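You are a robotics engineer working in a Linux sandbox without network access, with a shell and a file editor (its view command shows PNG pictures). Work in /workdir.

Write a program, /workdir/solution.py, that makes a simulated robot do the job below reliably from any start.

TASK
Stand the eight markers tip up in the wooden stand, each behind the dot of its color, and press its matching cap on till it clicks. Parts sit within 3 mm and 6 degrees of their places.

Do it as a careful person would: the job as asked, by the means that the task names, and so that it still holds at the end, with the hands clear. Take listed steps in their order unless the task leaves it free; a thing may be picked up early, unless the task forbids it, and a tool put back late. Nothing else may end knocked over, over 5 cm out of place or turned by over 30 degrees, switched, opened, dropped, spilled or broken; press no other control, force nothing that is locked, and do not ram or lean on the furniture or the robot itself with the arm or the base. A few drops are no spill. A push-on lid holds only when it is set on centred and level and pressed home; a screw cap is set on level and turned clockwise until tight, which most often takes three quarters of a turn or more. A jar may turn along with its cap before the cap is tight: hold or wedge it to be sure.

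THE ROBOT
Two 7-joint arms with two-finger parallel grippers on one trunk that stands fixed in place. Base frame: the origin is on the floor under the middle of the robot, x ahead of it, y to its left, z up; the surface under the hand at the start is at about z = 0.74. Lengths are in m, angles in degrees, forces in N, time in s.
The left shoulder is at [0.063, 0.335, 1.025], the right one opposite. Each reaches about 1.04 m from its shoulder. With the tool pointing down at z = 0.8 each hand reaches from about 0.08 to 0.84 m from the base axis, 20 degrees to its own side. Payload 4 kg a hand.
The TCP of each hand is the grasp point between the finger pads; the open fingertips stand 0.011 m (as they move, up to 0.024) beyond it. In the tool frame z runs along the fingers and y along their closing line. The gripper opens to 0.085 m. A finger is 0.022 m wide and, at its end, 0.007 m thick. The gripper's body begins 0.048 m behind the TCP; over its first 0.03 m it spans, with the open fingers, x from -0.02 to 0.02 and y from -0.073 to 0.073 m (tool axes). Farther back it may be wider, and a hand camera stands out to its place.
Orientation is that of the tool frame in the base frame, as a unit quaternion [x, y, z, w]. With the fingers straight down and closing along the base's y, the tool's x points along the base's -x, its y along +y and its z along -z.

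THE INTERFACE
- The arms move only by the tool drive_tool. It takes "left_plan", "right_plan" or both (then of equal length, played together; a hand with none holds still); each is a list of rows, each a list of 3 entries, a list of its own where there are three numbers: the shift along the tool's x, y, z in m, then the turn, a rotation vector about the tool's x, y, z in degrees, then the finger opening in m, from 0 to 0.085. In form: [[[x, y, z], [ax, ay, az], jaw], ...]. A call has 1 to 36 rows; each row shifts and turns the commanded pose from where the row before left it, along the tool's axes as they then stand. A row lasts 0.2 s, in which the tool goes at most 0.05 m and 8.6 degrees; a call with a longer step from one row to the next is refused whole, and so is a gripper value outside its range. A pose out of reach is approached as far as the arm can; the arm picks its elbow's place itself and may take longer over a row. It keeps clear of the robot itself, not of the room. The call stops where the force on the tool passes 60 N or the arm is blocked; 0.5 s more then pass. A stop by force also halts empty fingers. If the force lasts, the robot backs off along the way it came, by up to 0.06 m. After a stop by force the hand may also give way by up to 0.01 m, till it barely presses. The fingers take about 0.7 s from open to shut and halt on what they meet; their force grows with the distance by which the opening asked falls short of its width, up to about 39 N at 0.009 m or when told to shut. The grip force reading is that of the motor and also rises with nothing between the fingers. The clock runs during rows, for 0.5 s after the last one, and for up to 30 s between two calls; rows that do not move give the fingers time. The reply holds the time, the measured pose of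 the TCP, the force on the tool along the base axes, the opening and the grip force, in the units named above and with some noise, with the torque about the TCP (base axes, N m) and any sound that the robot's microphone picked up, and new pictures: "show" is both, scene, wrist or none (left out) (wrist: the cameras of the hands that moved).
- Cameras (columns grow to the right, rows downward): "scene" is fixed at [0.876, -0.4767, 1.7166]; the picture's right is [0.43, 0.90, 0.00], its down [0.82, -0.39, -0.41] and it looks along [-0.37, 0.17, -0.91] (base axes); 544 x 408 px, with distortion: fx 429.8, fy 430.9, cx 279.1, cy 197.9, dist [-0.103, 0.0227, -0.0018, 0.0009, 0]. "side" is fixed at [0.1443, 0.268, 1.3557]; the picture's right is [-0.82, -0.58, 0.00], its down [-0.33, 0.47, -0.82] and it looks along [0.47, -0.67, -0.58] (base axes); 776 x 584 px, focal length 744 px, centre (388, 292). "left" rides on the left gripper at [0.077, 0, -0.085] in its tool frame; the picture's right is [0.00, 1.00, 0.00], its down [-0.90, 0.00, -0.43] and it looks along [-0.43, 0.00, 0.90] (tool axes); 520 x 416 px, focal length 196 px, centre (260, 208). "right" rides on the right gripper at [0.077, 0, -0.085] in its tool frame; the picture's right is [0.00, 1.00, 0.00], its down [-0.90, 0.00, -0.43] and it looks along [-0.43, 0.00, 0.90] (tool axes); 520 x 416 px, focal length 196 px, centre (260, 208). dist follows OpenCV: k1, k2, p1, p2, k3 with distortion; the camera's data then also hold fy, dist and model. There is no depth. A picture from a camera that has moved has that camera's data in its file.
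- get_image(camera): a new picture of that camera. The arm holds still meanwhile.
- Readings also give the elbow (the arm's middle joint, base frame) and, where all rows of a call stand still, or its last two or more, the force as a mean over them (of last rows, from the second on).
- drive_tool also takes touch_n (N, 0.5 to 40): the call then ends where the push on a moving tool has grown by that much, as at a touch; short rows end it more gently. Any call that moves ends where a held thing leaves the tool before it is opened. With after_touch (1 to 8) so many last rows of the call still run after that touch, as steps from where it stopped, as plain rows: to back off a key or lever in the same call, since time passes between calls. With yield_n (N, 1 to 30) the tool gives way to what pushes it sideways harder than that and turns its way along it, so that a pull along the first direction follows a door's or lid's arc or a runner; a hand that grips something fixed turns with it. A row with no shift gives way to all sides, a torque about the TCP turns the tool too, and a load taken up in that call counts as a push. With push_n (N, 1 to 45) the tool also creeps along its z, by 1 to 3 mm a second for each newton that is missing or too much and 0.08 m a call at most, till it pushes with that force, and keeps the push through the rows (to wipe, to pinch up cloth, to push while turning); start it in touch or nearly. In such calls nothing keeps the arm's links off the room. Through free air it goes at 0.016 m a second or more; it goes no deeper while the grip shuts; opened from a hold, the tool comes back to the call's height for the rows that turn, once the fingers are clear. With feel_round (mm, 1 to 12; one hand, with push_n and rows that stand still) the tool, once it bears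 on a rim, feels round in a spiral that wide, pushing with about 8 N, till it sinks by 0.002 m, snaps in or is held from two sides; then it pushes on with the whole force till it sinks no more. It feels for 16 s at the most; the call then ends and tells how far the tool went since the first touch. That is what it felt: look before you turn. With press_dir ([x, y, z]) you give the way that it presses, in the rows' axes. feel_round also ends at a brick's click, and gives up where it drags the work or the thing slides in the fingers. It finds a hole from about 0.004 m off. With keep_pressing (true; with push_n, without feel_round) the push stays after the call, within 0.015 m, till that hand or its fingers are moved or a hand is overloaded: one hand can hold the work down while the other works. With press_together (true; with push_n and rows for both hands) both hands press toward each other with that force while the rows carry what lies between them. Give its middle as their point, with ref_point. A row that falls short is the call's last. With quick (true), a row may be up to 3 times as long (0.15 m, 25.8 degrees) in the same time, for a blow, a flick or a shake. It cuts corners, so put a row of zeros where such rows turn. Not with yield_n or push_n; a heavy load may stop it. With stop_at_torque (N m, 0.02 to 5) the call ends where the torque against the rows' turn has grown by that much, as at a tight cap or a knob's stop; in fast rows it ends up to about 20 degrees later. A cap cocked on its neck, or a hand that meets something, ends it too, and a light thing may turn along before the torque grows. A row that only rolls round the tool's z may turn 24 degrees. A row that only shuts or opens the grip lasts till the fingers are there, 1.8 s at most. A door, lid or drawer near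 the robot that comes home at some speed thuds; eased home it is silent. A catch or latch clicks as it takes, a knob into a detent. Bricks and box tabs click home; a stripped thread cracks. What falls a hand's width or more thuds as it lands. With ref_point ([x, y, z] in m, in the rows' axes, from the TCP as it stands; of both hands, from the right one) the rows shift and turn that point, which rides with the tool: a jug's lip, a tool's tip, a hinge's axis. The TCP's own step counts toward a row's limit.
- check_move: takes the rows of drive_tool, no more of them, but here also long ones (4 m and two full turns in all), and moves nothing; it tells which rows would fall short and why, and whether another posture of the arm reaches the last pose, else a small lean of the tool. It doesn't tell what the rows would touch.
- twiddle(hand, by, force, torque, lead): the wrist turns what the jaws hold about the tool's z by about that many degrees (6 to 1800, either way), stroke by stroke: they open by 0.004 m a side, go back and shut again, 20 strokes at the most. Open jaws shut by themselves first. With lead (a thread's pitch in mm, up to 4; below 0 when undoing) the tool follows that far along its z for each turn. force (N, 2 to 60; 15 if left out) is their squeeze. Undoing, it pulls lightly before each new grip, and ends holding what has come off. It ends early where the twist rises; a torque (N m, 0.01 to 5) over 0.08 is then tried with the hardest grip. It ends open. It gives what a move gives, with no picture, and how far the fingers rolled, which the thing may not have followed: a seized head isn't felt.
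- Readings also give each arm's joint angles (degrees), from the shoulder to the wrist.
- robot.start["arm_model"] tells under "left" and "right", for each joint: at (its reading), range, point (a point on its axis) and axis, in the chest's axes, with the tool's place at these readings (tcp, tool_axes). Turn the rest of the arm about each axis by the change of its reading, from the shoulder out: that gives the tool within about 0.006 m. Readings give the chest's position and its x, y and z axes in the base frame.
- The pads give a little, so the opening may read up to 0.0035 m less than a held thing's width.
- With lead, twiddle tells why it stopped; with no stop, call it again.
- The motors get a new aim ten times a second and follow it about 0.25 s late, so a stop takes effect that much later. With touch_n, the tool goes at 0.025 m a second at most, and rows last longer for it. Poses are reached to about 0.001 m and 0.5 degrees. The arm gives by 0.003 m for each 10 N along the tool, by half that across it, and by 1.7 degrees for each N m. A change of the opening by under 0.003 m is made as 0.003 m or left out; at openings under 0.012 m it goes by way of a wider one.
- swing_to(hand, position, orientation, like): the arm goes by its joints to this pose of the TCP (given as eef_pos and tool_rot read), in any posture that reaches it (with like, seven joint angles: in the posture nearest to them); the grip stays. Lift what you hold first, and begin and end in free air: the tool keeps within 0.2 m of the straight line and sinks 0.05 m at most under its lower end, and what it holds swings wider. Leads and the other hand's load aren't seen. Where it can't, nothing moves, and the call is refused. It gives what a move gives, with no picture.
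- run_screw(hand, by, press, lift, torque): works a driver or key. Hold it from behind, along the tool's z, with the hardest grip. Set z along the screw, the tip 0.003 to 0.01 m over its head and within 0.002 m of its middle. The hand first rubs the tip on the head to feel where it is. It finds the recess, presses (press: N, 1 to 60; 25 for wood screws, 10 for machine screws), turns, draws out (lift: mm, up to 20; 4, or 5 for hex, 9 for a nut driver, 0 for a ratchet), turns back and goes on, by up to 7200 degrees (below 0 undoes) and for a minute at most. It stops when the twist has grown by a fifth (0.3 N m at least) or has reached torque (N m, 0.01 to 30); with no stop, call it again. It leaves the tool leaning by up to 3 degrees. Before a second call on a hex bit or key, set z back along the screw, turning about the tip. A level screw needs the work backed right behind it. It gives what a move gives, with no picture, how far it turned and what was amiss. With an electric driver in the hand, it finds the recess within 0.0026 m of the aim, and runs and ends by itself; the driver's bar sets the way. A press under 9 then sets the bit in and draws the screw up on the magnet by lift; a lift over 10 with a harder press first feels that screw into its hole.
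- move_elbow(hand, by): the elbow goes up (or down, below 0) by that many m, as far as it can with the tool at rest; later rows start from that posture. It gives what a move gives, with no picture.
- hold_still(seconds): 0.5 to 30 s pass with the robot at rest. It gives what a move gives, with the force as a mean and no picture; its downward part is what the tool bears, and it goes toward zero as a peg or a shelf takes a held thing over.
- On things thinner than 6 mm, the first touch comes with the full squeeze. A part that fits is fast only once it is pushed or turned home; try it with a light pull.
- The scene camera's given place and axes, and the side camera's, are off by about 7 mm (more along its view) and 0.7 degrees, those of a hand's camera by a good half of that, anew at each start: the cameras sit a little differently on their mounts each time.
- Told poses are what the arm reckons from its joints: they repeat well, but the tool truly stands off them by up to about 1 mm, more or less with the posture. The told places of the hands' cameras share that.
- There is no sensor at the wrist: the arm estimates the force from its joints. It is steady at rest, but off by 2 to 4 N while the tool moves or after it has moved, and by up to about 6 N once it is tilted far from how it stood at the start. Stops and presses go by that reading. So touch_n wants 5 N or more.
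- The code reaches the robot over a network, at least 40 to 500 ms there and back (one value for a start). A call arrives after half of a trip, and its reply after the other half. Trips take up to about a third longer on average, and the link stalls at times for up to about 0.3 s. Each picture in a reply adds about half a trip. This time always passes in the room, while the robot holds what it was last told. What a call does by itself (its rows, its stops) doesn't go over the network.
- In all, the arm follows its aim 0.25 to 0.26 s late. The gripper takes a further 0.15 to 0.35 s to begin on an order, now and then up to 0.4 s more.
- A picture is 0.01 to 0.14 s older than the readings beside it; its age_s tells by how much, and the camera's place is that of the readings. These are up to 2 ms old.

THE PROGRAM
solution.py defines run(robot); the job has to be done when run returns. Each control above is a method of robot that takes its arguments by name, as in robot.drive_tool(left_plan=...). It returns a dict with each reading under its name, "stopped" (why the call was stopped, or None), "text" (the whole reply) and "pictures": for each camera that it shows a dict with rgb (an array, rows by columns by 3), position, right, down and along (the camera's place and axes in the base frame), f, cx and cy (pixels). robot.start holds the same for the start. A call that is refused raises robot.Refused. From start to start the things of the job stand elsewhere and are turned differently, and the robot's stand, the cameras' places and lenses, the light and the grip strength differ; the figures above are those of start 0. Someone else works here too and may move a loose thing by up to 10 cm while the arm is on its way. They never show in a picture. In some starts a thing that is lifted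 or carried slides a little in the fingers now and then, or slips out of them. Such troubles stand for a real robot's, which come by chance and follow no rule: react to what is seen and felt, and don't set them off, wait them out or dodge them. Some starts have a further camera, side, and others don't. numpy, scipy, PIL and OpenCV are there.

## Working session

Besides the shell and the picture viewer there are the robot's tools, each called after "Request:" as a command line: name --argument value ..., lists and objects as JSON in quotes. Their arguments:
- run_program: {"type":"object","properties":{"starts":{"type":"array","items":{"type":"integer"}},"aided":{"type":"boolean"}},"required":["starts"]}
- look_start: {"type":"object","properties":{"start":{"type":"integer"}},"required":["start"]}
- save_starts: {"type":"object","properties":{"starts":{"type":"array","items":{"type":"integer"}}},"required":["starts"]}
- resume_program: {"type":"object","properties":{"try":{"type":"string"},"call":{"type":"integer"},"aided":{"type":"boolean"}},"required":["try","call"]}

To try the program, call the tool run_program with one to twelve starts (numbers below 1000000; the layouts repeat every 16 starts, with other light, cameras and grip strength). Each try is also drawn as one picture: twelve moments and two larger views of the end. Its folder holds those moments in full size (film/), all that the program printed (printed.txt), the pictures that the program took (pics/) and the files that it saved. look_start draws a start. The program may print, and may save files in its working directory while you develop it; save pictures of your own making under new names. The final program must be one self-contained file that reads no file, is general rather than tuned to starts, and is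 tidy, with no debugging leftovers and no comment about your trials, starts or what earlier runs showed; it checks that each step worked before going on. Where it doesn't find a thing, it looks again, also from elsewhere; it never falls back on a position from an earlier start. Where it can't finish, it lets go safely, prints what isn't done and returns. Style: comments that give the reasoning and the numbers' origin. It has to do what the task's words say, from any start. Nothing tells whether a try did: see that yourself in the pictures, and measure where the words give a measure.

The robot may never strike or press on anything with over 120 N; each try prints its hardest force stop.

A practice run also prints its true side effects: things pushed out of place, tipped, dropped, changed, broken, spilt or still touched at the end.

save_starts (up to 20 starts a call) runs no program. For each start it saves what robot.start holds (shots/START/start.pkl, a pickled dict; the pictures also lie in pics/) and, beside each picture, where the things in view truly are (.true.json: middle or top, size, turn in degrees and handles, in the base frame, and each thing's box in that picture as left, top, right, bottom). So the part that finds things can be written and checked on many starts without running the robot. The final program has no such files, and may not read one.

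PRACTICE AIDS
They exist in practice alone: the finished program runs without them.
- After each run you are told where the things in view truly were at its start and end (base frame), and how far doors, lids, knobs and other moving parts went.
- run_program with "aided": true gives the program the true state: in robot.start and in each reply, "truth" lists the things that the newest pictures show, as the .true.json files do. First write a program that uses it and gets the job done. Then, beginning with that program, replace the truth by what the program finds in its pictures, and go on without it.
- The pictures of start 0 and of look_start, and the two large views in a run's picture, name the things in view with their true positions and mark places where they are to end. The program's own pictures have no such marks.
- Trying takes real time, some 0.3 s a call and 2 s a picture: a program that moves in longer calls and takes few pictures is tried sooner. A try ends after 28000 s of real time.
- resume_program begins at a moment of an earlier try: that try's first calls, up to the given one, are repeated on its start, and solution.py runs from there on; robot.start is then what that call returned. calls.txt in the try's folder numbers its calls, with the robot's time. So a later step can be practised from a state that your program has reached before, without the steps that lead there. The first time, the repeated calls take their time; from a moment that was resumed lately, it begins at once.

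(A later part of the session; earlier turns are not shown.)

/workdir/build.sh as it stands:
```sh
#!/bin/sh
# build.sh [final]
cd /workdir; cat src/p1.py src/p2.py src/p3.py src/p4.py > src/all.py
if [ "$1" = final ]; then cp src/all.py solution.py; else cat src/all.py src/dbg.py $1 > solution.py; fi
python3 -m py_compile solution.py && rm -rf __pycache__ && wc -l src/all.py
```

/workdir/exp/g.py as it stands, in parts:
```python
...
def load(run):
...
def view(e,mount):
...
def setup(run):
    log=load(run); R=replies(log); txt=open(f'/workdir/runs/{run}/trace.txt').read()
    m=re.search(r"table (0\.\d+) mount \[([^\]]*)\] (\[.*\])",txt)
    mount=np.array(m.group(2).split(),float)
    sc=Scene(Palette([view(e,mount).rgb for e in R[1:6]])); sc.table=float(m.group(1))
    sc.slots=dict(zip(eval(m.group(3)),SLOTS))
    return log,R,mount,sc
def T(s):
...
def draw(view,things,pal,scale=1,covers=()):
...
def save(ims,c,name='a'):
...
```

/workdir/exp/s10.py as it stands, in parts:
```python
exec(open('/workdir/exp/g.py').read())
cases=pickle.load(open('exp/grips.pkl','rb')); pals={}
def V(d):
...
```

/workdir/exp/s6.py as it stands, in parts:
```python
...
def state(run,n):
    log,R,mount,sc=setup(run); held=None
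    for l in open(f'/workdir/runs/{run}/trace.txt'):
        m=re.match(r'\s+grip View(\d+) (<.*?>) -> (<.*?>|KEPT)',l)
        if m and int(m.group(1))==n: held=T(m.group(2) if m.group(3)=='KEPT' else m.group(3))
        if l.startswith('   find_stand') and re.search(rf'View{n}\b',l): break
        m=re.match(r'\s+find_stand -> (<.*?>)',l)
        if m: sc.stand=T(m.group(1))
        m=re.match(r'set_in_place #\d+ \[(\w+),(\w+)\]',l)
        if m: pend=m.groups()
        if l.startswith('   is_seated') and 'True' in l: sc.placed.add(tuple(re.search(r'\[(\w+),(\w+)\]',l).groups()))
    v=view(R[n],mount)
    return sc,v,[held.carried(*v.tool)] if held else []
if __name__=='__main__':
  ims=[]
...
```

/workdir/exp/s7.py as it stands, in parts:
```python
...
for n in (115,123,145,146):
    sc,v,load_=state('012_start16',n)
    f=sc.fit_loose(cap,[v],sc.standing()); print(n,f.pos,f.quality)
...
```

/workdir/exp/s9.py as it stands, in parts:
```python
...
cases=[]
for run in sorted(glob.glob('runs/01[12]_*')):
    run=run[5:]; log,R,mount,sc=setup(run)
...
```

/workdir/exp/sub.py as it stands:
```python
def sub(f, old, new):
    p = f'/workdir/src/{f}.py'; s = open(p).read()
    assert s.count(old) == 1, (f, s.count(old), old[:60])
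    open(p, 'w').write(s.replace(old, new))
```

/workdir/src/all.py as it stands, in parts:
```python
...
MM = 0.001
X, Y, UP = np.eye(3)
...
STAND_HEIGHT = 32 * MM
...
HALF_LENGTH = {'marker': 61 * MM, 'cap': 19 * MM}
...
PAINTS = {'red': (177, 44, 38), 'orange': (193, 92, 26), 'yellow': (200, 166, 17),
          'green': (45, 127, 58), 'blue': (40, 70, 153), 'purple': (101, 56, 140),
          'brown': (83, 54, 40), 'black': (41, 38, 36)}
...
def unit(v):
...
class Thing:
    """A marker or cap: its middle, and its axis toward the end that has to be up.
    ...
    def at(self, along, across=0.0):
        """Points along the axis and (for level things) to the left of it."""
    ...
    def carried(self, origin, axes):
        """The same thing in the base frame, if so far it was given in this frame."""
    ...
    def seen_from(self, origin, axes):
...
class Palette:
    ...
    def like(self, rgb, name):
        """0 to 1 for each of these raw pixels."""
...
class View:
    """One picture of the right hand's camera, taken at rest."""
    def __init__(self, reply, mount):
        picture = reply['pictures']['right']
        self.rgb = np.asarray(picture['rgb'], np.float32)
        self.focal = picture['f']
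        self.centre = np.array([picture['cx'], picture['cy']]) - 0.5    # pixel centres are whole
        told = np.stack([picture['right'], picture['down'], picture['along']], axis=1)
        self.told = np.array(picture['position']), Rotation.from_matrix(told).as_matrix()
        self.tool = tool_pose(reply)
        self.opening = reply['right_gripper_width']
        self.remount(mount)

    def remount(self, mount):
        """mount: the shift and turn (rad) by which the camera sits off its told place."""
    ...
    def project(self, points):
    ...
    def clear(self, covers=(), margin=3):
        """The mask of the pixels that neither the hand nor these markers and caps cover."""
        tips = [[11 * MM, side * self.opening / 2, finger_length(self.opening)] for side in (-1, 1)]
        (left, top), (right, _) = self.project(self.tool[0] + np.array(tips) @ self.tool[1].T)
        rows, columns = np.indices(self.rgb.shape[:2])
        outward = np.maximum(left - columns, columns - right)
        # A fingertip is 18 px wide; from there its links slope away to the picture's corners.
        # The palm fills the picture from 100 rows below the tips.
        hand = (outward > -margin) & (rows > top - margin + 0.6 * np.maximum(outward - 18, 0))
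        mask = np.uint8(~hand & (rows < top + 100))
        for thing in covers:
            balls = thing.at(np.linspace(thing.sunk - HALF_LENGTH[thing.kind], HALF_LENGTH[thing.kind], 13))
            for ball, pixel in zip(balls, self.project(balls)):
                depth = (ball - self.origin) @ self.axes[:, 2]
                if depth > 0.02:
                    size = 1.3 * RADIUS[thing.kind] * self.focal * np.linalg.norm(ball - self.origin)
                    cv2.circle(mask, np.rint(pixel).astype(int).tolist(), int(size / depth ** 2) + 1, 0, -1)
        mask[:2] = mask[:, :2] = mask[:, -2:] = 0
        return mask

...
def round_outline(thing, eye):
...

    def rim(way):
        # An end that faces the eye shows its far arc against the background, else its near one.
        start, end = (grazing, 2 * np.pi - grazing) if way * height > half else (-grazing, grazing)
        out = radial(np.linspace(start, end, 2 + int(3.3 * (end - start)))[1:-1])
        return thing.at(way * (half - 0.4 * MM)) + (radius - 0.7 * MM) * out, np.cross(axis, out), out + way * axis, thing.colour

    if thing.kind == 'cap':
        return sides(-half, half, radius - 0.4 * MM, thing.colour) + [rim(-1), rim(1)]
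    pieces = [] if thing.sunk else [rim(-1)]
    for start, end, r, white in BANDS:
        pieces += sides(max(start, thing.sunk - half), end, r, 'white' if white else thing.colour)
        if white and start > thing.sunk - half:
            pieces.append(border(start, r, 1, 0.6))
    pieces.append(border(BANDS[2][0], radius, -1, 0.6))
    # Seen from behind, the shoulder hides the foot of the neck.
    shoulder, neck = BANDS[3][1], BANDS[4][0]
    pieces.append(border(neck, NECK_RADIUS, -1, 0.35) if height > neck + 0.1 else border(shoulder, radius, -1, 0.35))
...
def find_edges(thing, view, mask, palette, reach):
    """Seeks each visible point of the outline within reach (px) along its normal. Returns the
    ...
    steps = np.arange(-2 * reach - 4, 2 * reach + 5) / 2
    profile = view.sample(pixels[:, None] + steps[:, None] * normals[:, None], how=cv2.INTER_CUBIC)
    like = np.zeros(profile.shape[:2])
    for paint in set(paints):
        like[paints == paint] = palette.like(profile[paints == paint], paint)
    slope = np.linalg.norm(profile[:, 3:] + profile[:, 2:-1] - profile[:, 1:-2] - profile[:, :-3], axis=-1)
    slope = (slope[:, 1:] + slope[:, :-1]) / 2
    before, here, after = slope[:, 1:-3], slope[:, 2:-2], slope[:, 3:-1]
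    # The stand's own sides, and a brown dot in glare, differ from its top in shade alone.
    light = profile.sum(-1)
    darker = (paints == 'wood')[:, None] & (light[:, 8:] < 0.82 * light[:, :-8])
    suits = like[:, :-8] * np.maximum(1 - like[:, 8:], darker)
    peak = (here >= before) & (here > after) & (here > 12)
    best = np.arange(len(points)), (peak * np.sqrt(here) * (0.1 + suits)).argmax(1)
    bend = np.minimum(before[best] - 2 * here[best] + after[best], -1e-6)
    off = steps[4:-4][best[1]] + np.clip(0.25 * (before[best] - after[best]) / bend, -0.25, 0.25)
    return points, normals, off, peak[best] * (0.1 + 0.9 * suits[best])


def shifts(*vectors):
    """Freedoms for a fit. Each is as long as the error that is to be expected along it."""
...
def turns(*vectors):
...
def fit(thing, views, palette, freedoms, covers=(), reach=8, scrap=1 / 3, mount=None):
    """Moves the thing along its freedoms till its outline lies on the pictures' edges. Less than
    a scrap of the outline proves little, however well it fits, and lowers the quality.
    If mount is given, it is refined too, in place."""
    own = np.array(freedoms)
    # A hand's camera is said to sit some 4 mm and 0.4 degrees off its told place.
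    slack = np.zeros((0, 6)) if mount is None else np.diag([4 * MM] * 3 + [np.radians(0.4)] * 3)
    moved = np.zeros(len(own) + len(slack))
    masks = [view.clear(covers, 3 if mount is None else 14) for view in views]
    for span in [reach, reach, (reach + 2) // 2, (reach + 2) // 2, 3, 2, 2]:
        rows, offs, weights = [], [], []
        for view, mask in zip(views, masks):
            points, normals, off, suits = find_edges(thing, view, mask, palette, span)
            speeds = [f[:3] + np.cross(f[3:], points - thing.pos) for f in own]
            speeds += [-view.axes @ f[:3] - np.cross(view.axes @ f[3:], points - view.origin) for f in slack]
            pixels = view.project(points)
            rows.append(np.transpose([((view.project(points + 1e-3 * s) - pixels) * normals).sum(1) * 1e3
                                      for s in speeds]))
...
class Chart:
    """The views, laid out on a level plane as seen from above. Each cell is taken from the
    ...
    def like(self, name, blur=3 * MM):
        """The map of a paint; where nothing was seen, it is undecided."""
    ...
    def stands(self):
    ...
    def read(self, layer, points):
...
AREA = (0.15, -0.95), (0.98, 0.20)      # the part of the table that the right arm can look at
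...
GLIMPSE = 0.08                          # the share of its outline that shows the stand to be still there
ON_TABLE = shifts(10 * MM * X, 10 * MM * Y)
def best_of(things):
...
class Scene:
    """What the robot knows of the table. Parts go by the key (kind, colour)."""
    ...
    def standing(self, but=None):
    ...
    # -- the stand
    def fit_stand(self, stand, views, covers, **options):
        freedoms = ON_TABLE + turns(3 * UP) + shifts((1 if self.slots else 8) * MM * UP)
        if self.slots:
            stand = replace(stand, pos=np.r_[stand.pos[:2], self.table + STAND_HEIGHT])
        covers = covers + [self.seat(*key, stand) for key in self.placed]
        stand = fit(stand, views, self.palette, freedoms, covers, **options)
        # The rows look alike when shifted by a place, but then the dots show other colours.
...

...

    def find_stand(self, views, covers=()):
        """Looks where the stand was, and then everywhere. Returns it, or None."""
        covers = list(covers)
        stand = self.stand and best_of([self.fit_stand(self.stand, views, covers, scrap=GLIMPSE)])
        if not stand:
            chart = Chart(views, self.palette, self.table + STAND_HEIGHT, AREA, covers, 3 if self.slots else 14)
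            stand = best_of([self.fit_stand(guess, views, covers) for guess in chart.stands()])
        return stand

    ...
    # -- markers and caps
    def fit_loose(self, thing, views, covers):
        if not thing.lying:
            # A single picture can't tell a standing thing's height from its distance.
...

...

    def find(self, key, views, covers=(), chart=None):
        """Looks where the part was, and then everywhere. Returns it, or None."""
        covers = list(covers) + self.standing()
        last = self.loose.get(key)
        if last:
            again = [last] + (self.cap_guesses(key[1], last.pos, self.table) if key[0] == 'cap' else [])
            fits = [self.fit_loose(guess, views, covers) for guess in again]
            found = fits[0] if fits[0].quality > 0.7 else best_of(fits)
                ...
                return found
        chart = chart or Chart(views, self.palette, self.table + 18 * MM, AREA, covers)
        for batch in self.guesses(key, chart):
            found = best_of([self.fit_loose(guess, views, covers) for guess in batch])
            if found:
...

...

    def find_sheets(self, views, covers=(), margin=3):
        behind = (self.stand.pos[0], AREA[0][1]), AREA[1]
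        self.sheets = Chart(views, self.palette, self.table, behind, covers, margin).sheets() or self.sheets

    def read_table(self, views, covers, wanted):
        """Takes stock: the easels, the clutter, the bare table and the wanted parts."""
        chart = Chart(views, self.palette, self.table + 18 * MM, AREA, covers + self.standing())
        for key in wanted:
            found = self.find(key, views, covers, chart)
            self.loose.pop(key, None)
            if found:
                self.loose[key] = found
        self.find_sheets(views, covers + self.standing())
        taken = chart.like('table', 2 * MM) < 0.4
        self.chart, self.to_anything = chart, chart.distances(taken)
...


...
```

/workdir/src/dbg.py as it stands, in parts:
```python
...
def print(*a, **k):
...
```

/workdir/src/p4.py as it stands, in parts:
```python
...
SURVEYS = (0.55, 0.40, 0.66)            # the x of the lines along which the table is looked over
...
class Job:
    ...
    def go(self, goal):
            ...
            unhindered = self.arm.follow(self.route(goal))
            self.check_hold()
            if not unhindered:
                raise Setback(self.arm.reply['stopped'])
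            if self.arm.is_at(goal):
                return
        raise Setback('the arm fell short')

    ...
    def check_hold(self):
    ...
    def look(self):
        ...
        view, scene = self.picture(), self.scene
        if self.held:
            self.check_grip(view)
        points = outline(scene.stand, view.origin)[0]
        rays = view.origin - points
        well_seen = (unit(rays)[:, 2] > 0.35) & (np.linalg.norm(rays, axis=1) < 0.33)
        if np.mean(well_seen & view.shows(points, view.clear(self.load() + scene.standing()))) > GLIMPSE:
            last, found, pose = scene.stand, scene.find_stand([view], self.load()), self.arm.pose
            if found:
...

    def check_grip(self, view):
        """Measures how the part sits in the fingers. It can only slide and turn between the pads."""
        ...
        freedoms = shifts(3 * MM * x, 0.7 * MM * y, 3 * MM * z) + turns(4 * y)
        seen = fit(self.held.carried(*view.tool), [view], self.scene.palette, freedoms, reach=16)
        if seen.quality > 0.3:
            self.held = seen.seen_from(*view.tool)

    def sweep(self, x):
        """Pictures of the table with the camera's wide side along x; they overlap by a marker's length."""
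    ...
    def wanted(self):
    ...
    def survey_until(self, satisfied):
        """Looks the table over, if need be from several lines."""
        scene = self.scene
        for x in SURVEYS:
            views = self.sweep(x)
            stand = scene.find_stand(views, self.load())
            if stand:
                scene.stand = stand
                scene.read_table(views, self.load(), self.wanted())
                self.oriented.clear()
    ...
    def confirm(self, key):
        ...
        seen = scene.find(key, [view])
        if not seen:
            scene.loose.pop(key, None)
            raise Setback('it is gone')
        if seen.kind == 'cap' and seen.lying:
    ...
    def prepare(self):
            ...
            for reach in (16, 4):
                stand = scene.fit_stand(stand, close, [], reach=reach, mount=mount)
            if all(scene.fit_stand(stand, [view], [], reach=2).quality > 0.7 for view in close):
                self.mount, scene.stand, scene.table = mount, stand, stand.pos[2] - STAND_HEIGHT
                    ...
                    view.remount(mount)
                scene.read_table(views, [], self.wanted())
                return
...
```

View /workdir/v/a.png

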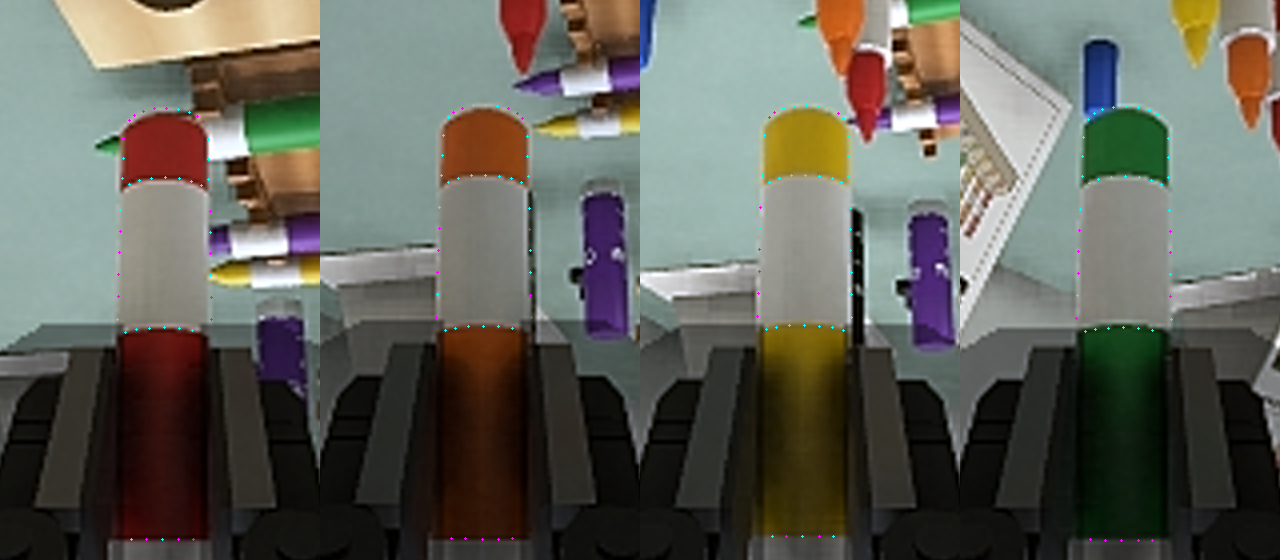

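```bash
cd /workdir && python3 - <<'E'
exec(open('/workdir/exp/sub.py').read())
sub('p1', '''    def rim(way):
''', '''    def rim(way, rounding):
''')
sub('p1', '''        return thing.at(way * (half - 0.4 * MM)) + (radius - 0.7 * MM) * out, np.cross(axis, out), out + way * axis, thing.colour
''', '''        points = thing.at(way * (half - rounding)) + (radius - 0.7 * MM) * out
        return points, np.cross(axis, out), out + way * axis, thing.colour
''')
sub('p1', '''[rim(-1), rim(1)]''', '''[rim(-1, 0.4 * MM), rim(1, 0.4 * MM)]''')
sub('p1', '''[rim(-1)]''', '''[rim(-1, 1.3 * MM)]''')
sub('p4', '''        seen = fit(self.held.carried(*view.tool), [view], self.scene.palette, freedoms, reach=16)
        if seen.quality > 0.3:
            self.held = seen.seen_from(*view.tool)
''', '''        for reach, enough in (2, 0.45), (16, 0.3):      # mostly it is where it was
            seen = fit(self.held.carried(*view.tool), [view], self.scene.palette, freedoms, reach=reach)
            if seen.quality > enough:
                self.held = seen.seen_from(*view.tool)
                return
''')
sub('p1', '''    for span in [reach, reach, (reach + 2) // 2, (reach + 2) // 2, 3, 2, 2]:''', '''    for span in [reach, reach, (reach + 2) // 2, (reach + 2) // 2, min(reach, 3), 2, 2]:''')
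E
./build.sh; cat > exp/s11.py <<'E'
exec(open('/workdir/exp/g.py').read())
import os
cases=pickle.load(open('exp/grips.pkl','rb')); pals={}
def V(d):
    v=View.__new__(View); v.__dict__.update(d); v.rgb=v.rgb.astype(np.float32); return v
acc=collections.defaultdict(list); rng=np.random.default_rng(0); slid=collections.defaultdict(list)
ang=lambda t:np.degrees(np.arctan2(-t.axis[0],-t.axis[2]))
for run,step,n,p,vd in cases:
    t=Thing(**p)
    if run not in pals: pals[run]=setup(run)[3].palette
    j=Job.__new__(Job); j.scene=Scene(pals[run]); j.held=t; v=V(vd); j.check_grip(v); h=j.held
    d=np.r_[(h.pos-t.pos)*1e3,(ang(h)-ang(t)+180)%360-180,h.quality]
    acc[t.kind,step].append(d)
    if abs(d[3])>2.5 or abs(d[:3]).max()>2 or h is t: print(run,step,n,t.colour,t.kind,d.round(1),h is t)
    # as if it had slid
    s=replace(t,pos=t.pos+t.axis*rng.uniform(-5,5)*MM+np.cross(t.axis,Y)*rng.uniform(-2,2)*MM,axis=Rotation.from_rotvec(np.radians(rng.uniform(-6,6))*Y).apply(t.axis))
    j.held=s; j.check_grip(v); g=j.held
    e=g.at(-HALF_LENGTH[t.kind])-t.at(-HALF_LENGTH[t.kind])
    slid[t.kind,step].append(np.abs([1e3*e@t.axis,1e3*e@np.cross(t.axis,Y),(ang(g)-ang(t)+180)%360-180]))
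for k,a in acc.items(): print(k,len(a),np.mean(a,0).round(2),np.std(a,0).round(2),'minq',np.percentile(np.array(a)[:,4],[0,5]).round(2),'| slid',np.percentile(slid[k],[50,90,99],axis=0).round(1).tolist())
E
python3 exp/s11.py
```

```text
1470 src/all.py
011_start2 put_down 55 blue marker [ 1.8  0.1 -2.4  2.2  0.8] False
011_start2 put_down 76 black marker [ 1.9 -0.  -2.5  2.5  0.8] False
011_start3 put_down 59 blue marker [ 2.3  0.1 -2.7  2.2  0.8] False
011_start3 put_down 80 black marker [ 2.  -0.1 -2.1  2.3  0.8] False
011_start4 put_down 53 blue marker [ 1.2  0.  -2.7  2.   0.8] False
011_start6 set_in_place 112 black marker [ 1.5  0.1 -2.2 -1.4  0.7] False
011_start7 put_down 67 brown marker [ 1.3  0.1 -2.1  1.7  0.8] False
011_start7 put_down 74 black marker [ 1.2  0.1 -2.1  2.2  0.8] False
012_start26 put_down 32 orange marker [ 1.1  0.1 -2.1  1.4  0.7] False
012_start26 put_down 60 blue marker [ 1.2  0.4 -2.3  1.6  0.8] False
012_start26 put_down 82 black marker [ 0.8  0.2 -2.2  1.6  0.8] False
012_start27 put_down 78 brown marker [ 1.1  0.3 -2.1  1.6  0.8] False
012_start27 put_down 85 black marker [ 1.4  0.1 -2.2  1.9  0.8] False
012_start28 put_down 40 blue marker [ 1.   0.2 -2.2  1.4  0.8] False
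012_start28 put_down 61 black marker [ 1.4  0.2 -2.1  1.7  0.8] False
012_start29 put_down 92 blue marker [ 1.6 -0.2 -2.9  1.6  0.8] False
012_start29 put_down 113 black marker [ 1.4  0.3 -2.   1.5  0.8] False
('cap', 'put_down') 62 [ 0.42  0.01 -0.49  0.28  0.93] [0.61 0.12 0.79 0.67 0.07] minq [0.63 0.82] | slid [[0.4, 1.3, 2.1], [1.4, 2.6, 5.0], [3.0, 3.5, 5.9]]
('marker', 'put_down') 139 [ 0.75  0.05 -0.79  0.22  0.82] [0.62 0.23 0.93 1.14 0.05] minq [0.7  0.76] | slid [[0.9, 1.4, 1.1], [1.6, 3.8, 1.8], [2.3, 5.1, 2.4]]
('marker', 'set_in_place') 276 [ 0.33  0.04 -0.31 -0.62  0.74] [0.31 0.27 0.4  0.28 0.09] minq [0.41 0.56] | slid [[0.2, 0.4, 0.7], [0.5, 0.8, 1.3], [1.2, 2.3, 2.5]]
('cap', 'set_in_place') 278 [ 0.05 -0.02  0.16 -0.47  0.71] [0.26 0.18 0.28 0.43 0.15] minq [0.43 0.48] | slid [[1.6, 0.8, 1.8], [3.3, 1.9, 4.4], [4.1, 2.8, 6.0]]
```

```bash
cd /workdir && cat > exp/reg.py <<'E'
# regression of fits on logged views: python3 exp/reg.py [glob] ; true-colour vs wrong-colour quality
exec(open('/workdir/exp/g.py').read())
import glob,multiprocessing
cv2.setNumThreads(1)
def events(run):
    log,R,mount,sc=setup(run); last={}
    for l in open(f'/workdir/runs/{run}/trace.txt'):
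        m=re.match(r'\s+find_stand -> (<.*?>)',l)
        if m: sc.stand=T(m.group(1))
        m=re.match(r'\s+is_seated \[(\w+),(\w+)\] \[(.*?)\] -> (\w+)',l)
        if m:
            key=m.group(1,2); ns=list(map(int,re.findall(r'\d+',m.group(3))))
            if m.group(4)=='True': sc.placed.add(key)
            yield 'seat',sc,key,ns,m.group(4)=='True',R,mount
        m=re.match(r'\s+find -> (<.*?>|None).*\[(View.*?)\]\[(\w+),(\w+)\]',l)
        if m:
            key=m.group(3,4); ns=list(map(int,re.findall(r'\d+',m.group(2))))
            if len(ns)==4: ns.append(ns[-1]+1)
            t=None if m.group(1)=='None' else T(m.group(1))
            if t and (t.pos[1]>.05 or t.pos[0]<.25): continue
            if t: last[key]=t
            if key in last: yield 'find',sc,key,ns,last[key],R,mount
def one(run):
    out=[]; rng=np.random.default_rng(0); cache={}
    for what,sc,key,ns,t,R,mount in events(run):
        if what=='find' and run=='012_start16' and ns[0] in (124,131): continue
        if tuple(ns) not in cache: cache={tuple(ns):[view(R[n],mount) for n in ns]}
        vs=cache[tuple(ns)]
        if what=='find':
            g=replace(t,pos=t.pos+np.r_[rng.normal(0,1.5*MM,2),0])
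            f=sc.fit_loose(g,vs,sc.standing())
            near={'red':['orange','brown'],'orange':['red','brown','yellow'],'brown':['red','orange','black'],'black':['brown','blue','green','purple'],'blue':['purple','black'],'purple':['blue','black'],'yellow':['orange'],'green':['black']}[t.colour]
            w=max((fit(replace(f,colour=c),vs,sc.palette,ON_TABLE,sc.standing(),reach=2).quality,c) for c in near) if ns[0]%3==1 else (0,'')
            out.append((what,run,key,ns[0],len(ns),f.quality,np.linalg.norm(f.pos-t.pos)*1e3,*w))
        elif len(ns)==1 or not t or ns[0]%2:
            seat=sc.seat(*key); fr=shifts(0.7 * MM * X, 0.7 * MM * Y, 8 * MM * UP) + turns(1.5 * X, 1.5 * Y)
            f=fit(seat,vs,sc.palette,fr,sc.standing(but=key[1]))
            out.append(('seat%d'%t,run,key,ns[0],len(ns),f.quality,np.linalg.norm(f.pos-seat.pos)*1e3,0,''))
    return out
if __name__=='__main__':
    runs=[r[5:] for r in sorted(glob.glob('runs/'+(sys.argv[1] if sys.argv[1:] else '01[12]_*')))]
    rows=sum(multiprocessing.Pool(2).map(one,runs,1),[])
    for what in 'find','seat1','seat0':
        for kind in 'cap','marker':
            print(what,kind,*['%s %.2f/%.2f/%.2f'%(c[:3],*np.percentile([r[5] for r in rows if r[0]==what and r[2]==(kind,c)] or [0],[100,95,50] if what=='seat0' else [0,5,50])) for c in PAINTS])
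    f=[r for r in rows if r[0]=='find']
    sh=lambda rs:print(*['%s %s V%d/%d q%.2f d%.1f w%.2f%s;'%(r[1][4:],r[2][1]+r[2][0][0],*r[3:]) for r in rs[:7]])
    print('lowest'); sh(sorted(f,key=lambda r:r[5])); print('farthest'); sh(sorted(f,key=lambda r:-r[6])); print('wrong'); sh(sorted(f,key=lambda r:-r[7]))
    print('seat1 low'); sh(sorted([r for r in rows if r[0]=='seat1'],key=lambda r:r[5])); print('seat1 far'); sh(sorted([r for r in rows if r[0]=='seat1'],key=lambda r:-r[6])); print('seat0 high'); sh(sorted([r for r in rows if r[0]=='seat0'],key=lambda r:-r[5]))
E
time python3 exp/reg.py
```

```text
find cap red 0.67/0.78/0.93 ora 0.60/0.67/0.92 yel 0.57/0.67/0.87 gre 0.59/0.72/0.94 blu 0.73/0.82/0.95 pur 0.68/0.81/0.95 bro 0.57/0.65/0.90 bla 0.00/0.45/0.83
find marker red 0.51/0.78/0.89 ora 0.61/0.78/0.90 yel 0.37/0.54/0.88 gre 0.57/0.78/0.90 blu 0.67/0.80/0.92 pur 0.53/0.75/0.91 bro 0.53/0.72/0.77 bla 0.00/0.02/0.85
seat1 cap red 0.83/0.86/0.92 ora 0.78/0.83/0.95 yel 0.75/0.78/0.91 gre 0.91/0.92/0.96 blu 0.89/0.91/0.97 pur 0.86/0.91/0.98 bro 0.67/0.81/0.96 bla 0.77/0.83/0.95
seat1 marker red 0.60/0.62/0.73 ora 0.60/0.66/0.75 yel 0.60/0.62/0.77 gre 0.59/0.60/0.78 blu 0.65/0.68/0.78 pur 0.66/0.68/0.77 bro 0.56/0.59/0.71 bla 0.59/0.60/0.76
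seat0 cap red 0.97/0.96/0.13 ora 0.26/0.24/0.14 yel 0.20/0.18/0.06 gre 0.96/0.21/0.16 blu 0.98/0.21/0.15 pur 0.98/0.22/0.15 bro 0.97/0.24/0.14 bla 0.27/0.25/0.18
seat0 marker red 0.09/0.08/0.04 ora 0.18/0.18/0.08 yel 0.05/0.05/0.05 gre 0.08/0.07/0.04 blu 0.05/0.05/0.04 pur 0.08/0.07/0.04 bro 0.23/0.21/0.17 bla 0.85/0.74/0.36
lowest
start16 blackc V163/1 q0.00 d0.8 w0.00purple; start16 blackc V220/1 q0.00 d2.8 w0.00purple; start16 blackc V235/1 q0.00 d2.7 w0.00purple; start8 blackm V85/5 q0.00 d3.5 w0.00green; start4 blackm V170/5 q0.01 d9.8 w0.00; start4 blackm V151/5 q0.01 d1.4 w0.01blue; start4 blackm V160/5 q0.02 d7.0 w0.02green;
farthest
start8 blackm V67/5 q0.25 d16.3 w0.85blue; start4 blackm V170/5 q0.01 d9.8 w0.00; start4 blackm V146/5 q0.02 d8.9 w0.00; start4 blackm V160/5 q0.02 d7.0 w0.02green; start4 blackm V141/5 q0.02 d6.8 w0.00; start4 blackm V83/5 q0.02 d6.8 w0.00; start29 yellowm V52/5 q0.37 d3.6 w0.17orange;
wrong
start8 blackm V67/5 q0.25 d16.3 w0.85blue; start1 brownm V67/1 q0.74 d1.1 w0.48orange; start4 blackm V73/1 q0.88 d1.1 w0.47brown; start8 brownm V37/1 q0.78 d1.6 w0.47orange; start4 brownm V1/5 q0.75 d0.4 w0.46orange; start8 brownm V1/5 q0.79 d0.4 w0.43orange; start21 brownm V70/1 q0.77 d1.8 w0.40orange;
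seat1 low
start4 brownm V71/1 q0.56 d0.4 w0.00; start21 brownm V77/1 q0.58 d0.8 w0.00; start4 greenm V79/2 q0.59 d2.3 w0.00; start8 blackm V119/2 q0.59 d1.2 w0.00; start7 orangem V36/1 q0.60 d0.2 w0.00; start4 redm V79/2 q0.60 d2.2 w0.00; start16 yellowm V83/2 q0.60 d1.6 w0.00;
seat1 far
start6 redc V118/1 q0.88 d3.1 w0.00; start6 purplec V149/1 q0.97 d3.1 w0.00; start26 greenc V107/1 q0.98 d2.9 w0.00; start6 yellowc V134/1 q0.91 d2.9 w0.00; start3 redc V89/1 q0.90 d2.8 w0.00; start3 greenc V103/1 q0.97 d2.8 w0.00; start30 blackc V89/1 q0.90 d2.8 w0.00;
seat0 high
start4 bluec V124/1 q0.98 d3.6 w0.00; start27 purplec V121/1 q0.98 d2.9 w0.00; start27 redc V94/1 q0.97 d3.0 w0.00; start27 brownc V128/1 q0.97 d3.4 w0.00; start4 greenc V117/1 q0.96 d3.2 w0.00; start16 redc V82/1 q0.96 d3.3 w0.00; start4 blackm V78/1 q0.85 d0.4 w0.00;
real	1m4.611s
user	2m1.688s
sys	0m2.135s
```

```bash
cd /workdir && python3 - <<'E'
exec(open('/workdir/exp/sub.py').read())
s=open('exp/reg.py').read()
s=s.replace("            if t: last[key]=t\n","            if t: last[key]=t\n            elif run[:3]=='011': continue\n").replace("(124,131)","(124,131,163,220,235)")
open('exp/reg.py','w').write(s)
sub('p1', '''    # The stand's own sides, and a brown dot in glare, differ from its top in shade alone.
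    light = profile.sum(-1)
    darker = (paints == 'wood')[:, None] & (light[:, 8:] < 0.82 * light[:, :-8])
    suits = like[:, :-8] * np.maximum(1 - like[:, 8:], darker)
''', '''    # Shade alone tells the stand's top from its sides, and a black part from its shadow.
    light = profile.sum(-1) + 30
    rise = np.log(light[:, 8:] / light[:, :-8]) * (1.0 * (paints == 'black') - (paints == 'wood'))[:, None]
    suits = like[:, :-8] * np.maximum(1 - like[:, 8:], rise > 0.2)
''')
E
./build.sh; python3 exp/reg.py | grep -v "^seat1 far" | head -12
```

```text
1470 src/all.py
find cap red 0.67/0.78/0.93 ora 0.60/0.67/0.92 yel 0.57/0.67/0.87 gre 0.59/0.72/0.94 blu 0.73/0.82/0.95 pur 0.68/0.81/0.95 bro 0.57/0.66/0.90 bla 0.60/0.65/0.94
find marker red 0.76/0.79/0.90 ora 0.61/0.79/0.90 yel 0.37/0.57/0.88 gre 0.57/0.78/0.90 blu 0.67/0.80/0.92 pur 0.53/0.75/0.91 bro 0.53/0.72/0.77 bla 0.66/0.77/0.90
seat1 cap red 0.83/0.86/0.92 ora 0.78/0.83/0.95 yel 0.75/0.78/0.91 gre 0.91/0.92/0.96 blu 0.89/0.91/0.97 pur 0.86/0.91/0.98 bro 0.67/0.81/0.96 bla 0.77/0.85/0.97
seat1 marker red 0.60/0.62/0.73 ora 0.60/0.66/0.75 yel 0.60/0.62/0.77 gre 0.59/0.60/0.78 blu 0.65/0.68/0.78 pur 0.66/0.68/0.77 bro 0.56/0.59/0.71 bla 0.60/0.62/0.77
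seat0 cap red 0.97/0.96/0.13 ora 0.26/0.24/0.14 yel 0.20/0.18/0.06 gre 0.96/0.21/0.16 blu 0.98/0.21/0.15 pur 0.98/0.22/0.15 bro 0.97/0.24/0.14 bla 0.27/0.25/0.18
seat0 marker red 0.09/0.08/0.04 ora 0.18/0.18/0.08 yel 0.05/0.05/0.05 gre 0.08/0.07/0.04 blu 0.05/0.05/0.04 pur 0.08/0.07/0.04 bro 0.23/0.21/0.17 bla 0.85/0.76/0.38
lowest
start29 yellowm V52/5 q0.37 d3.6 w0.17orange; start29 yellowm V66/5 q0.49 d2.0 w0.00; start29 yellowm V61/5 q0.51 d2.2 w0.20orange; start21 brownm V37/5 q0.53 d2.2 w0.25orange; start29 purplem V52/5 q0.53 d0.2 w0.16black; start8 purplem V47/5 q0.54 d0.6 w0.00; start8 purplem V41/5 q0.56 d0.2 w0.00;
farthest
start29 yellowm V52/5 q0.37 d3.6 w0.17orange; start5 brownm V128/1 q0.73 d2.3 w0.00; start29 yellowm V61/5 q0.51 d2.2 w0.20orange; start21 brownm V37/5 q0.53 d2.2 w0.25orange; start3 orangem V36/1 q0.91 d2.2 w0.00; start25 brownm V1/5 q0.75 d2.1 w0.31black; start30 orangem V71/1 q0.91 d2.1 w0.00;
wrong
start1 brownm V67/1 q0.74 d1.1 w0.48orange; start8 brownm V37/1 q0.78 d1.6 w0.47orange; start4 brownm V1/5 q0.75 d0.4 w0.46orange; start4 blackm V73/1 q0.88 d0.4 w0.45brown; start8 brownm V1/5 q0.79 d0.4 w0.43orange; start21 brownm V70/1 q0.77 d1.8 w0.40orange; start29 brownm V52/5 q0.70 d0.2 w0.40orange;<string>:284: RuntimeWarning: invalid value encountered in log
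<string>:284: RuntimeWarning: invalid value encountered in log
```

```bash
cd /workdir && python3 - <<'E'
exec(open('/workdir/exp/sub.py').read())
sub('p1','light = profile.sum(-1) + 30','light = np.abs(profile).sum(-1) + 30')
E
./build.sh; cat > exp/s12.py <<'E'
exec(open('/workdir/exp/reg.py').read().split("if __name__")[0])
ims=[]
for run,col,n0 in (('012_start29','yellow',52),('012_start21','brown',37),('011_start8','purple',47)):
  for what,sc,key,ns,t,R,mount in events(run):
    if what=='find' and key==('marker',col) and ns[0]==n0:
        print(t)
        for n in ns:
            v=view(R[n],mount); f=fit(t,[v],sc.palette,ON_TABLE,sc.standing(),reach=2); ray=v.origin-t.pos
            print(n,round(f.quality,2),(f.pos-t.pos)*1e3,np.linalg.norm(ray).round(2),unit(ray)[2].round(2),len(find_edges(t,v,v.clear(sc.standing()),sc.palette,2)[0]))
            c=np.clip(v.project(t.pos).astype(int),[50,35],[470,380]); ims.append(draw(v,[t],sc.palette,3,sc.standing())[3*(c[1]-35):3*(c[1]+35),3*c[0]-150:3*c[0]+150])
save(ims,5)
for run in ('011_start1','011_start8','012_start29','012_start30'):
    print(run,[(r[3],round(r[5],2),round(r[6],1)) for r in one(run) if r[0]=='seat0' and r[2]==('marker','black')])
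E
python3 exp/s12.py
```

```text
1470 src/all.py
Thing(kind='marker', colour='yellow', pos=array([ 0.593, -0.014,  0.764]), axis=array([1.   , 0.004, 0.001]), quality=0.0, sunk=0.0)
52 0.6 [-0.067  0.087  0.   ] 0.33 0.99 84
53 0.12 [0.173 0.049 0.   ] 0.39 0.83 25
54 0.06 [-4.091  1.517  0.   ] 0.51 0.63 34
55 0.0 [0. 0. 0.] 0.67 0.49 0
56 0.0 [0. 0. 0.] 0.83 0.39 0
Thing(kind='marker', colour='brown', pos=array([ 0.692, -0.706,  0.761]), axis=array([ 1.   , -0.002, -0.002]), quality=0.0, sunk=0.0)
37 0.59 [-0.467 -0.243  0.   ] 0.44 0.74 84
38 0.57 [0.273 0.103 0.   ] 0.45 0.72 71
39 0.0 [0. 0. 0.] 0.52 0.61 0
40 0.0 [0. 0. 0.] 0.65 0.5 0
41 0.0 [0. 0. 0.] 0.8 0.4 0
Thing(kind='marker', colour='purple', pos=array([ 0.593, -0.061,  0.761]), axis=array([1.   , 0.003, 0.004]), quality=0.0, sunk=0.0)
47 0.9 [-0.102 -0.01   0.   ] 0.32 0.99 84
48 0.39 [-0.094 -0.015  0.   ] 0.36 0.89 84
49 0.14 [-1.355  5.667  0.   ] 0.47 0.67 44
50 0.0 [0. 0. 0.] 0.62 0.51 0
51 0.0 [0. 0. 0.] 0.78 0.4 0
011_start1 [(26, 0.12, np.float64(17.8)), (71, 0.06, np.float64(3.0)), (85, 0.14, np.float64(13.8))]
011_start8 [(65, 0.66, np.float64(1.8))]
012_start29 [(28, 0.1, np.float64(2.6)), (59, 0.08, np.float64(3.0)), (115, 0.1, np.float64(14.6))]
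012_start30 []
```

View /workdir/v/a.png

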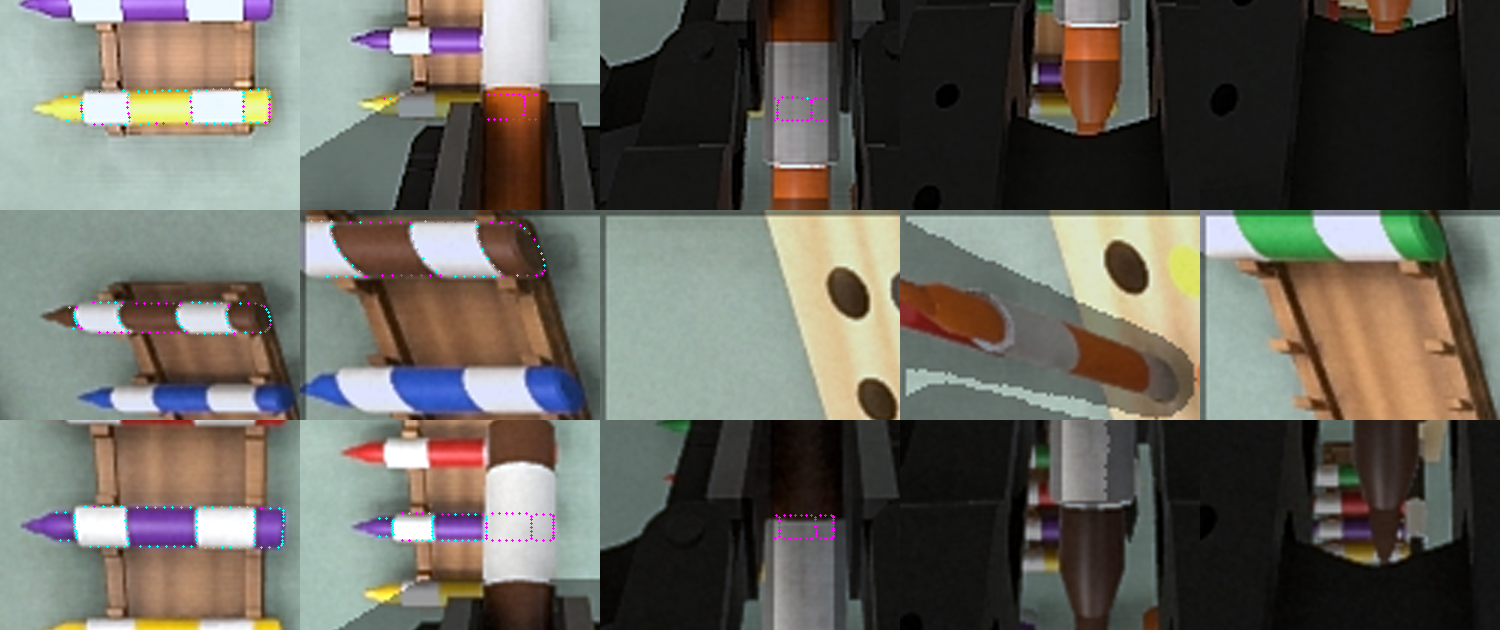

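```bash
cd /workdir && python3 - <<'E'
exec(open('/workdir/exp/sub.py').read())
sub('p1', '''    # Shade alone tells the stand's top from its sides, and a black part from its shadow.
    light = np.abs(profile).sum(-1) + 30
    rise = np.log(light[:, 8:] / light[:, :-8]) * (1.0 * (paints == 'black') - (paints == 'wood'))[:, None]
''', '''    # Shade alone tells the stand's top from its sides, and a dark part from shadows and racks.
    light = np.abs(profile).sum(-1) + 30
    expected = 1.0 * np.isin(paints, ['black', 'brown']) - (paints == 'wood')
    rise = np.log(light[:, 8:] / light[:, :-8]) * expected[:, None]
''')
sub('p1', '''        self.remount(mount)

    def remount''', '''        self.load = []                  # what the hand holds
        self.remount(mount)

    def remount''')
sub('p1', '''"""The mask of the pixels that neither the hand nor these markers and caps cover."""''', '''"""The mask of the pixels that the hand, its load and these markers and caps leave free."""''')
sub('p1', '''        for thing in covers:
            balls''', '''        for thing in [*covers, *self.load]:
            balls''')
# scene: no more covers from outside
sub('p3', 'def fit_stand(self, stand, views, covers, **options):', 'def fit_stand(self, stand, views, **options):')
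sub('p3', 'covers = covers + [self.seat(*key, stand) for key in self.placed]', 'covers = [self.seat(*key, stand) for key in self.placed]')
sub('p3', '''    def find_stand(self, views, covers=()):
        """Looks where the stand was, and then everywhere. Returns it, or None."""
        covers = list(covers)
        stand = self.stand and best_of([self.fit_stand(self.stand, views, covers, scrap=GLIMPSE)])
        if not stand:
            chart = Chart(views, self.palette, self.table + STAND_HEIGHT, AREA, covers, 3 if self.slots else 14)
            stand = best_of([self.fit_stand(guess, views, covers) for guess in chart.stands()])
''', '''    def find_stand(self, views):
        """Looks where the stand was, and then everywhere. Returns it, or None."""
        stand = self.stand and best_of([self.fit_stand(self.stand, views, scrap=GLIMPSE)])
        if not stand:
            chart = Chart(views, self.palette, self.table + STAND_HEIGHT, AREA, margin=3 if self.slots else 14)
            stand = best_of([self.fit_stand(guess, views) for guess in chart.stands()])
''')
sub('p3', '''    def fit_loose(self, thing, views, covers):
''', '''    def fit_loose(self, thing, views):
        covers = self.standing()
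''')
sub('p3', '''    def find(self, key, views, covers=(), chart=None):''', '''    def find(self, key, views, chart=None):''')
sub('p3', '''        covers = list(covers) + self.standing()
''', '')
sub('p3', 'fits = [self.fit_loose(guess, views, covers) for guess in again]', 'fits = [self.fit_loose(guess, views) for guess in again]')
sub('p3', 'self.table + 18 * MM, AREA, covers)\n', 'self.table + 18 * MM, AREA, self.standing())\n')
sub('p3', 'found = best_of([self.fit_loose(guess, views, covers) for guess in batch])', 'found = best_of([self.fit_loose(guess, views) for guess in batch])')
sub('p3', '''    def find_sheets(self, views, covers=(), margin=3):''', '''    def find_sheets(self, views, margin=3):''')
sub('p3', 'behind, covers, margin)', 'behind, self.standing(), margin)')
sub('p3', '''    def read_table(self, views, covers, wanted):''', '''    def read_table(self, views, wanted):''')
sub('p3', 'AREA, covers + self.standing())', 'AREA, self.standing())')
sub('p3', '''            found = self.find(key, views, covers, chart)
            self.loose.pop(key, None)
            if found:
                self.loose[key] = found
        self.find_sheets(views, covers + self.standing())
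''', '''            found = self.find(key, views, chart)
            if found:                   # if not, it may only be hidden
                self.loose[key] = found
        self.find_sheets(views)
''')
sub('p4', '''        self.check_hold()
        return view
''', '''        self.check_hold()
        if self.held:
            self.check_grip(view)
            view.load = self.load()
        return view
''')
sub('p4', '''        if self.held:
            self.check_grip(view)
        points = outline''', '''        points = outline''')
sub('p4', 'view.clear(self.load() + scene.standing())', 'view.clear(scene.standing())')
sub('p4', 'scene.find_stand([view], self.load())', 'scene.find_stand([view])')
sub('p4', '''        """Looks the table over, if need be from several lines."""
        scene = self.scene
        for x in SURVEYS:
            views = self.sweep(x)
            stand = scene.find_stand(views, self.load())
''', '''        """Looks the table over, if need be from several lines; after more setbacks, from another first."""
        scene = self.scene
        for x in np.roll(SURVEYS, self.setbacks // 2):
            views = self.sweep(x)
            stand = scene.find_stand(views)
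''')
sub('p4', 'scene.read_table(views, self.load(), self.wanted())', 'scene.read_table(views, self.wanted())')
sub('p4', 'scene.fit_stand(stand, close, [], reach=reach, mount=mount)', 'scene.fit_stand(stand, close, reach=reach, mount=mount)')
sub('p4', 'scene.fit_stand(stand, [view], [], reach=2)', 'scene.fit_stand(stand, [view], reach=2)')
sub('p4', 'scene.read_table(views, [], self.wanted())', 'scene.read_table(views, self.wanted())')
sub('p4', '''        if not seen:
            scene.loose.pop(key, None)
''', '''        if not seen or np.linalg.norm(seen.pos - last.pos) > 0.15:      # afar, one picture deceives
            del scene.loose[key]
''')
s=open('exp/reg.py').read().replace("sc.fit_loose(g,vs,sc.standing())","sc.fit_loose(g,vs)"); open('exp/reg.py','w').write(s)
E
./build.sh; python3 exp/reg.py | grep -v "^seat" | head -12
cat > exp/s13.py <<'E'
exec(open('/workdir/exp/g.py').read())
ims=[]
for run in sys.argv[1:]:
    log,R,mount,sc=setup(run); txt=open(f'/workdir/runs/{run}/trace.txt').read()
    sc.stand=T(re.findall(r'find_stand -> (<.*?>)',txt)[1])
    vs=[view(R[n],mount) for n in range(1,6)]
    sc.read_table(vs,[(k,c) for k in ('marker','cap') for c in PAINTS])
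    im=np.clip(sc.chart.rgb*sc.palette.gain,0,255).astype(np.uint8)
    for layer,col in ((sc.to_clutter,(255,0,255)),(getattr(sc,'to_tall',sc.to_clutter*0+1),(255,0,0))):
        m=np.uint8(layer==0); im[cv2.morphologyEx(m,cv2.MORPH_GRADIENT,np.ones((3,3),np.uint8))>0]=col
    ims.append(np.ascontiguousarray(im.transpose(1,0,2)[::-1,::-1]))
save(ims,3)
E
python3 exp/s13.py 012_start16 012_start21 012_start25 012_start27 012_start30 011_start6
```

```text
1471 src/all.py
find cap red 0.67/0.78/0.93 ora 0.60/0.67/0.92 yel 0.57/0.67/0.87 gre 0.59/0.72/0.94 blu 0.73/0.82/0.95 pur 0.68/0.81/0.95 bro 0.57/0.66/0.90 bla 0.60/0.65/0.94
find marker red 0.76/0.79/0.90 ora 0.61/0.79/0.90 yel 0.37/0.57/0.88 gre 0.57/0.78/0.90 blu 0.67/0.80/0.92 pur 0.53/0.75/0.91 bro 0.54/0.78/0.86 bla 0.66/0.77/0.90
lowest
start29 yellowm V52/5 q0.37 d3.6 w0.17orange; start29 yellowm V66/5 q0.49 d2.0 w0.00; start29 yellowm V61/5 q0.51 d2.2 w0.20orange; start29 purplem V52/5 q0.53 d0.2 w0.16black; start8 purplem V47/5 q0.54 d0.6 w0.00; start21 brownm V37/5 q0.54 d2.5 w0.28orange; start8 purplem V41/5 q0.56 d0.2 w0.00;
farthest
start29 yellowm V52/5 q0.37 d3.6 w0.17orange; start21 brownm V37/5 q0.54 d2.5 w0.28orange; start25 brownm V1/5 q0.84 d2.2 w0.31black; start29 yellowm V61/5 q0.51 d2.2 w0.20orange; start5 brownm V128/1 q0.82 d2.2 w0.00; start3 orangem V36/1 q0.91 d2.2 w0.00; start30 orangem V71/1 q0.91 d2.1 w0.00;
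wrong
start4 blackm V73/1 q0.88 d0.4 w0.53brown; start8 brownm V37/1 q0.84 d1.3 w0.48orange; start1 brownm V67/1 q0.84 d1.2 w0.48orange; start4 brownm V1/5 q0.83 d0.3 w0.46orange; start8 brownm V1/5 q0.87 d0.3 w0.42orange; start29 brownm V52/5 q0.77 d0.2 w0.42orange; start26 blackm V1/5 q0.82 d0.9 w0.42brown;
start4 brownm V71/1 q0.57 d0.5 w0.00; start4 greenm V79/2 q0.59 d2.3 w0.00; start7 orangem V36/1 q0.60 d0.2 w0.00; start8 blackm V119/2 q0.60 d1.3 w0.00; start4 redm V79/2 q0.60 d2.2 w0.00; start16 yellowm V83/2 q0.60 d1.6 w0.00; start4 greenm V81/2 q0.60 d2.2 w0.00;
start6 redc V118/1 q0.88 d3.1 w0.00; start6 purplec V149/1 q0.97 d3.1 w0.00; start26 greenc V107/1 q0.98 d2.9 w0.00; start6 yellowc V134/1 q0.91 d2.9 w0.00; start30 blackc V89/1 q0.94 d2.9 w0.00; start3 redc V89/1 q0.90 d2.8 w0.00; start3 greenc V103/1 q0.97 d2.8 w0.00;
start27 brownc V128/1 q0.99 d3.4 w0.00; start4 bluec V124/1 q0.98 d3.6 w0.00; start27 purplec V121/1 q0.98 d2.9 w0.00; start27 redc V94/1 q0.97 d3.0 w0.00; start4 greenc V117/1 q0.96 d3.2 w0.00; start16 redc V82/1 q0.96 d3.3 w0.00; start4 blackm V78/1 q0.85 d0.4 w0.00;
```

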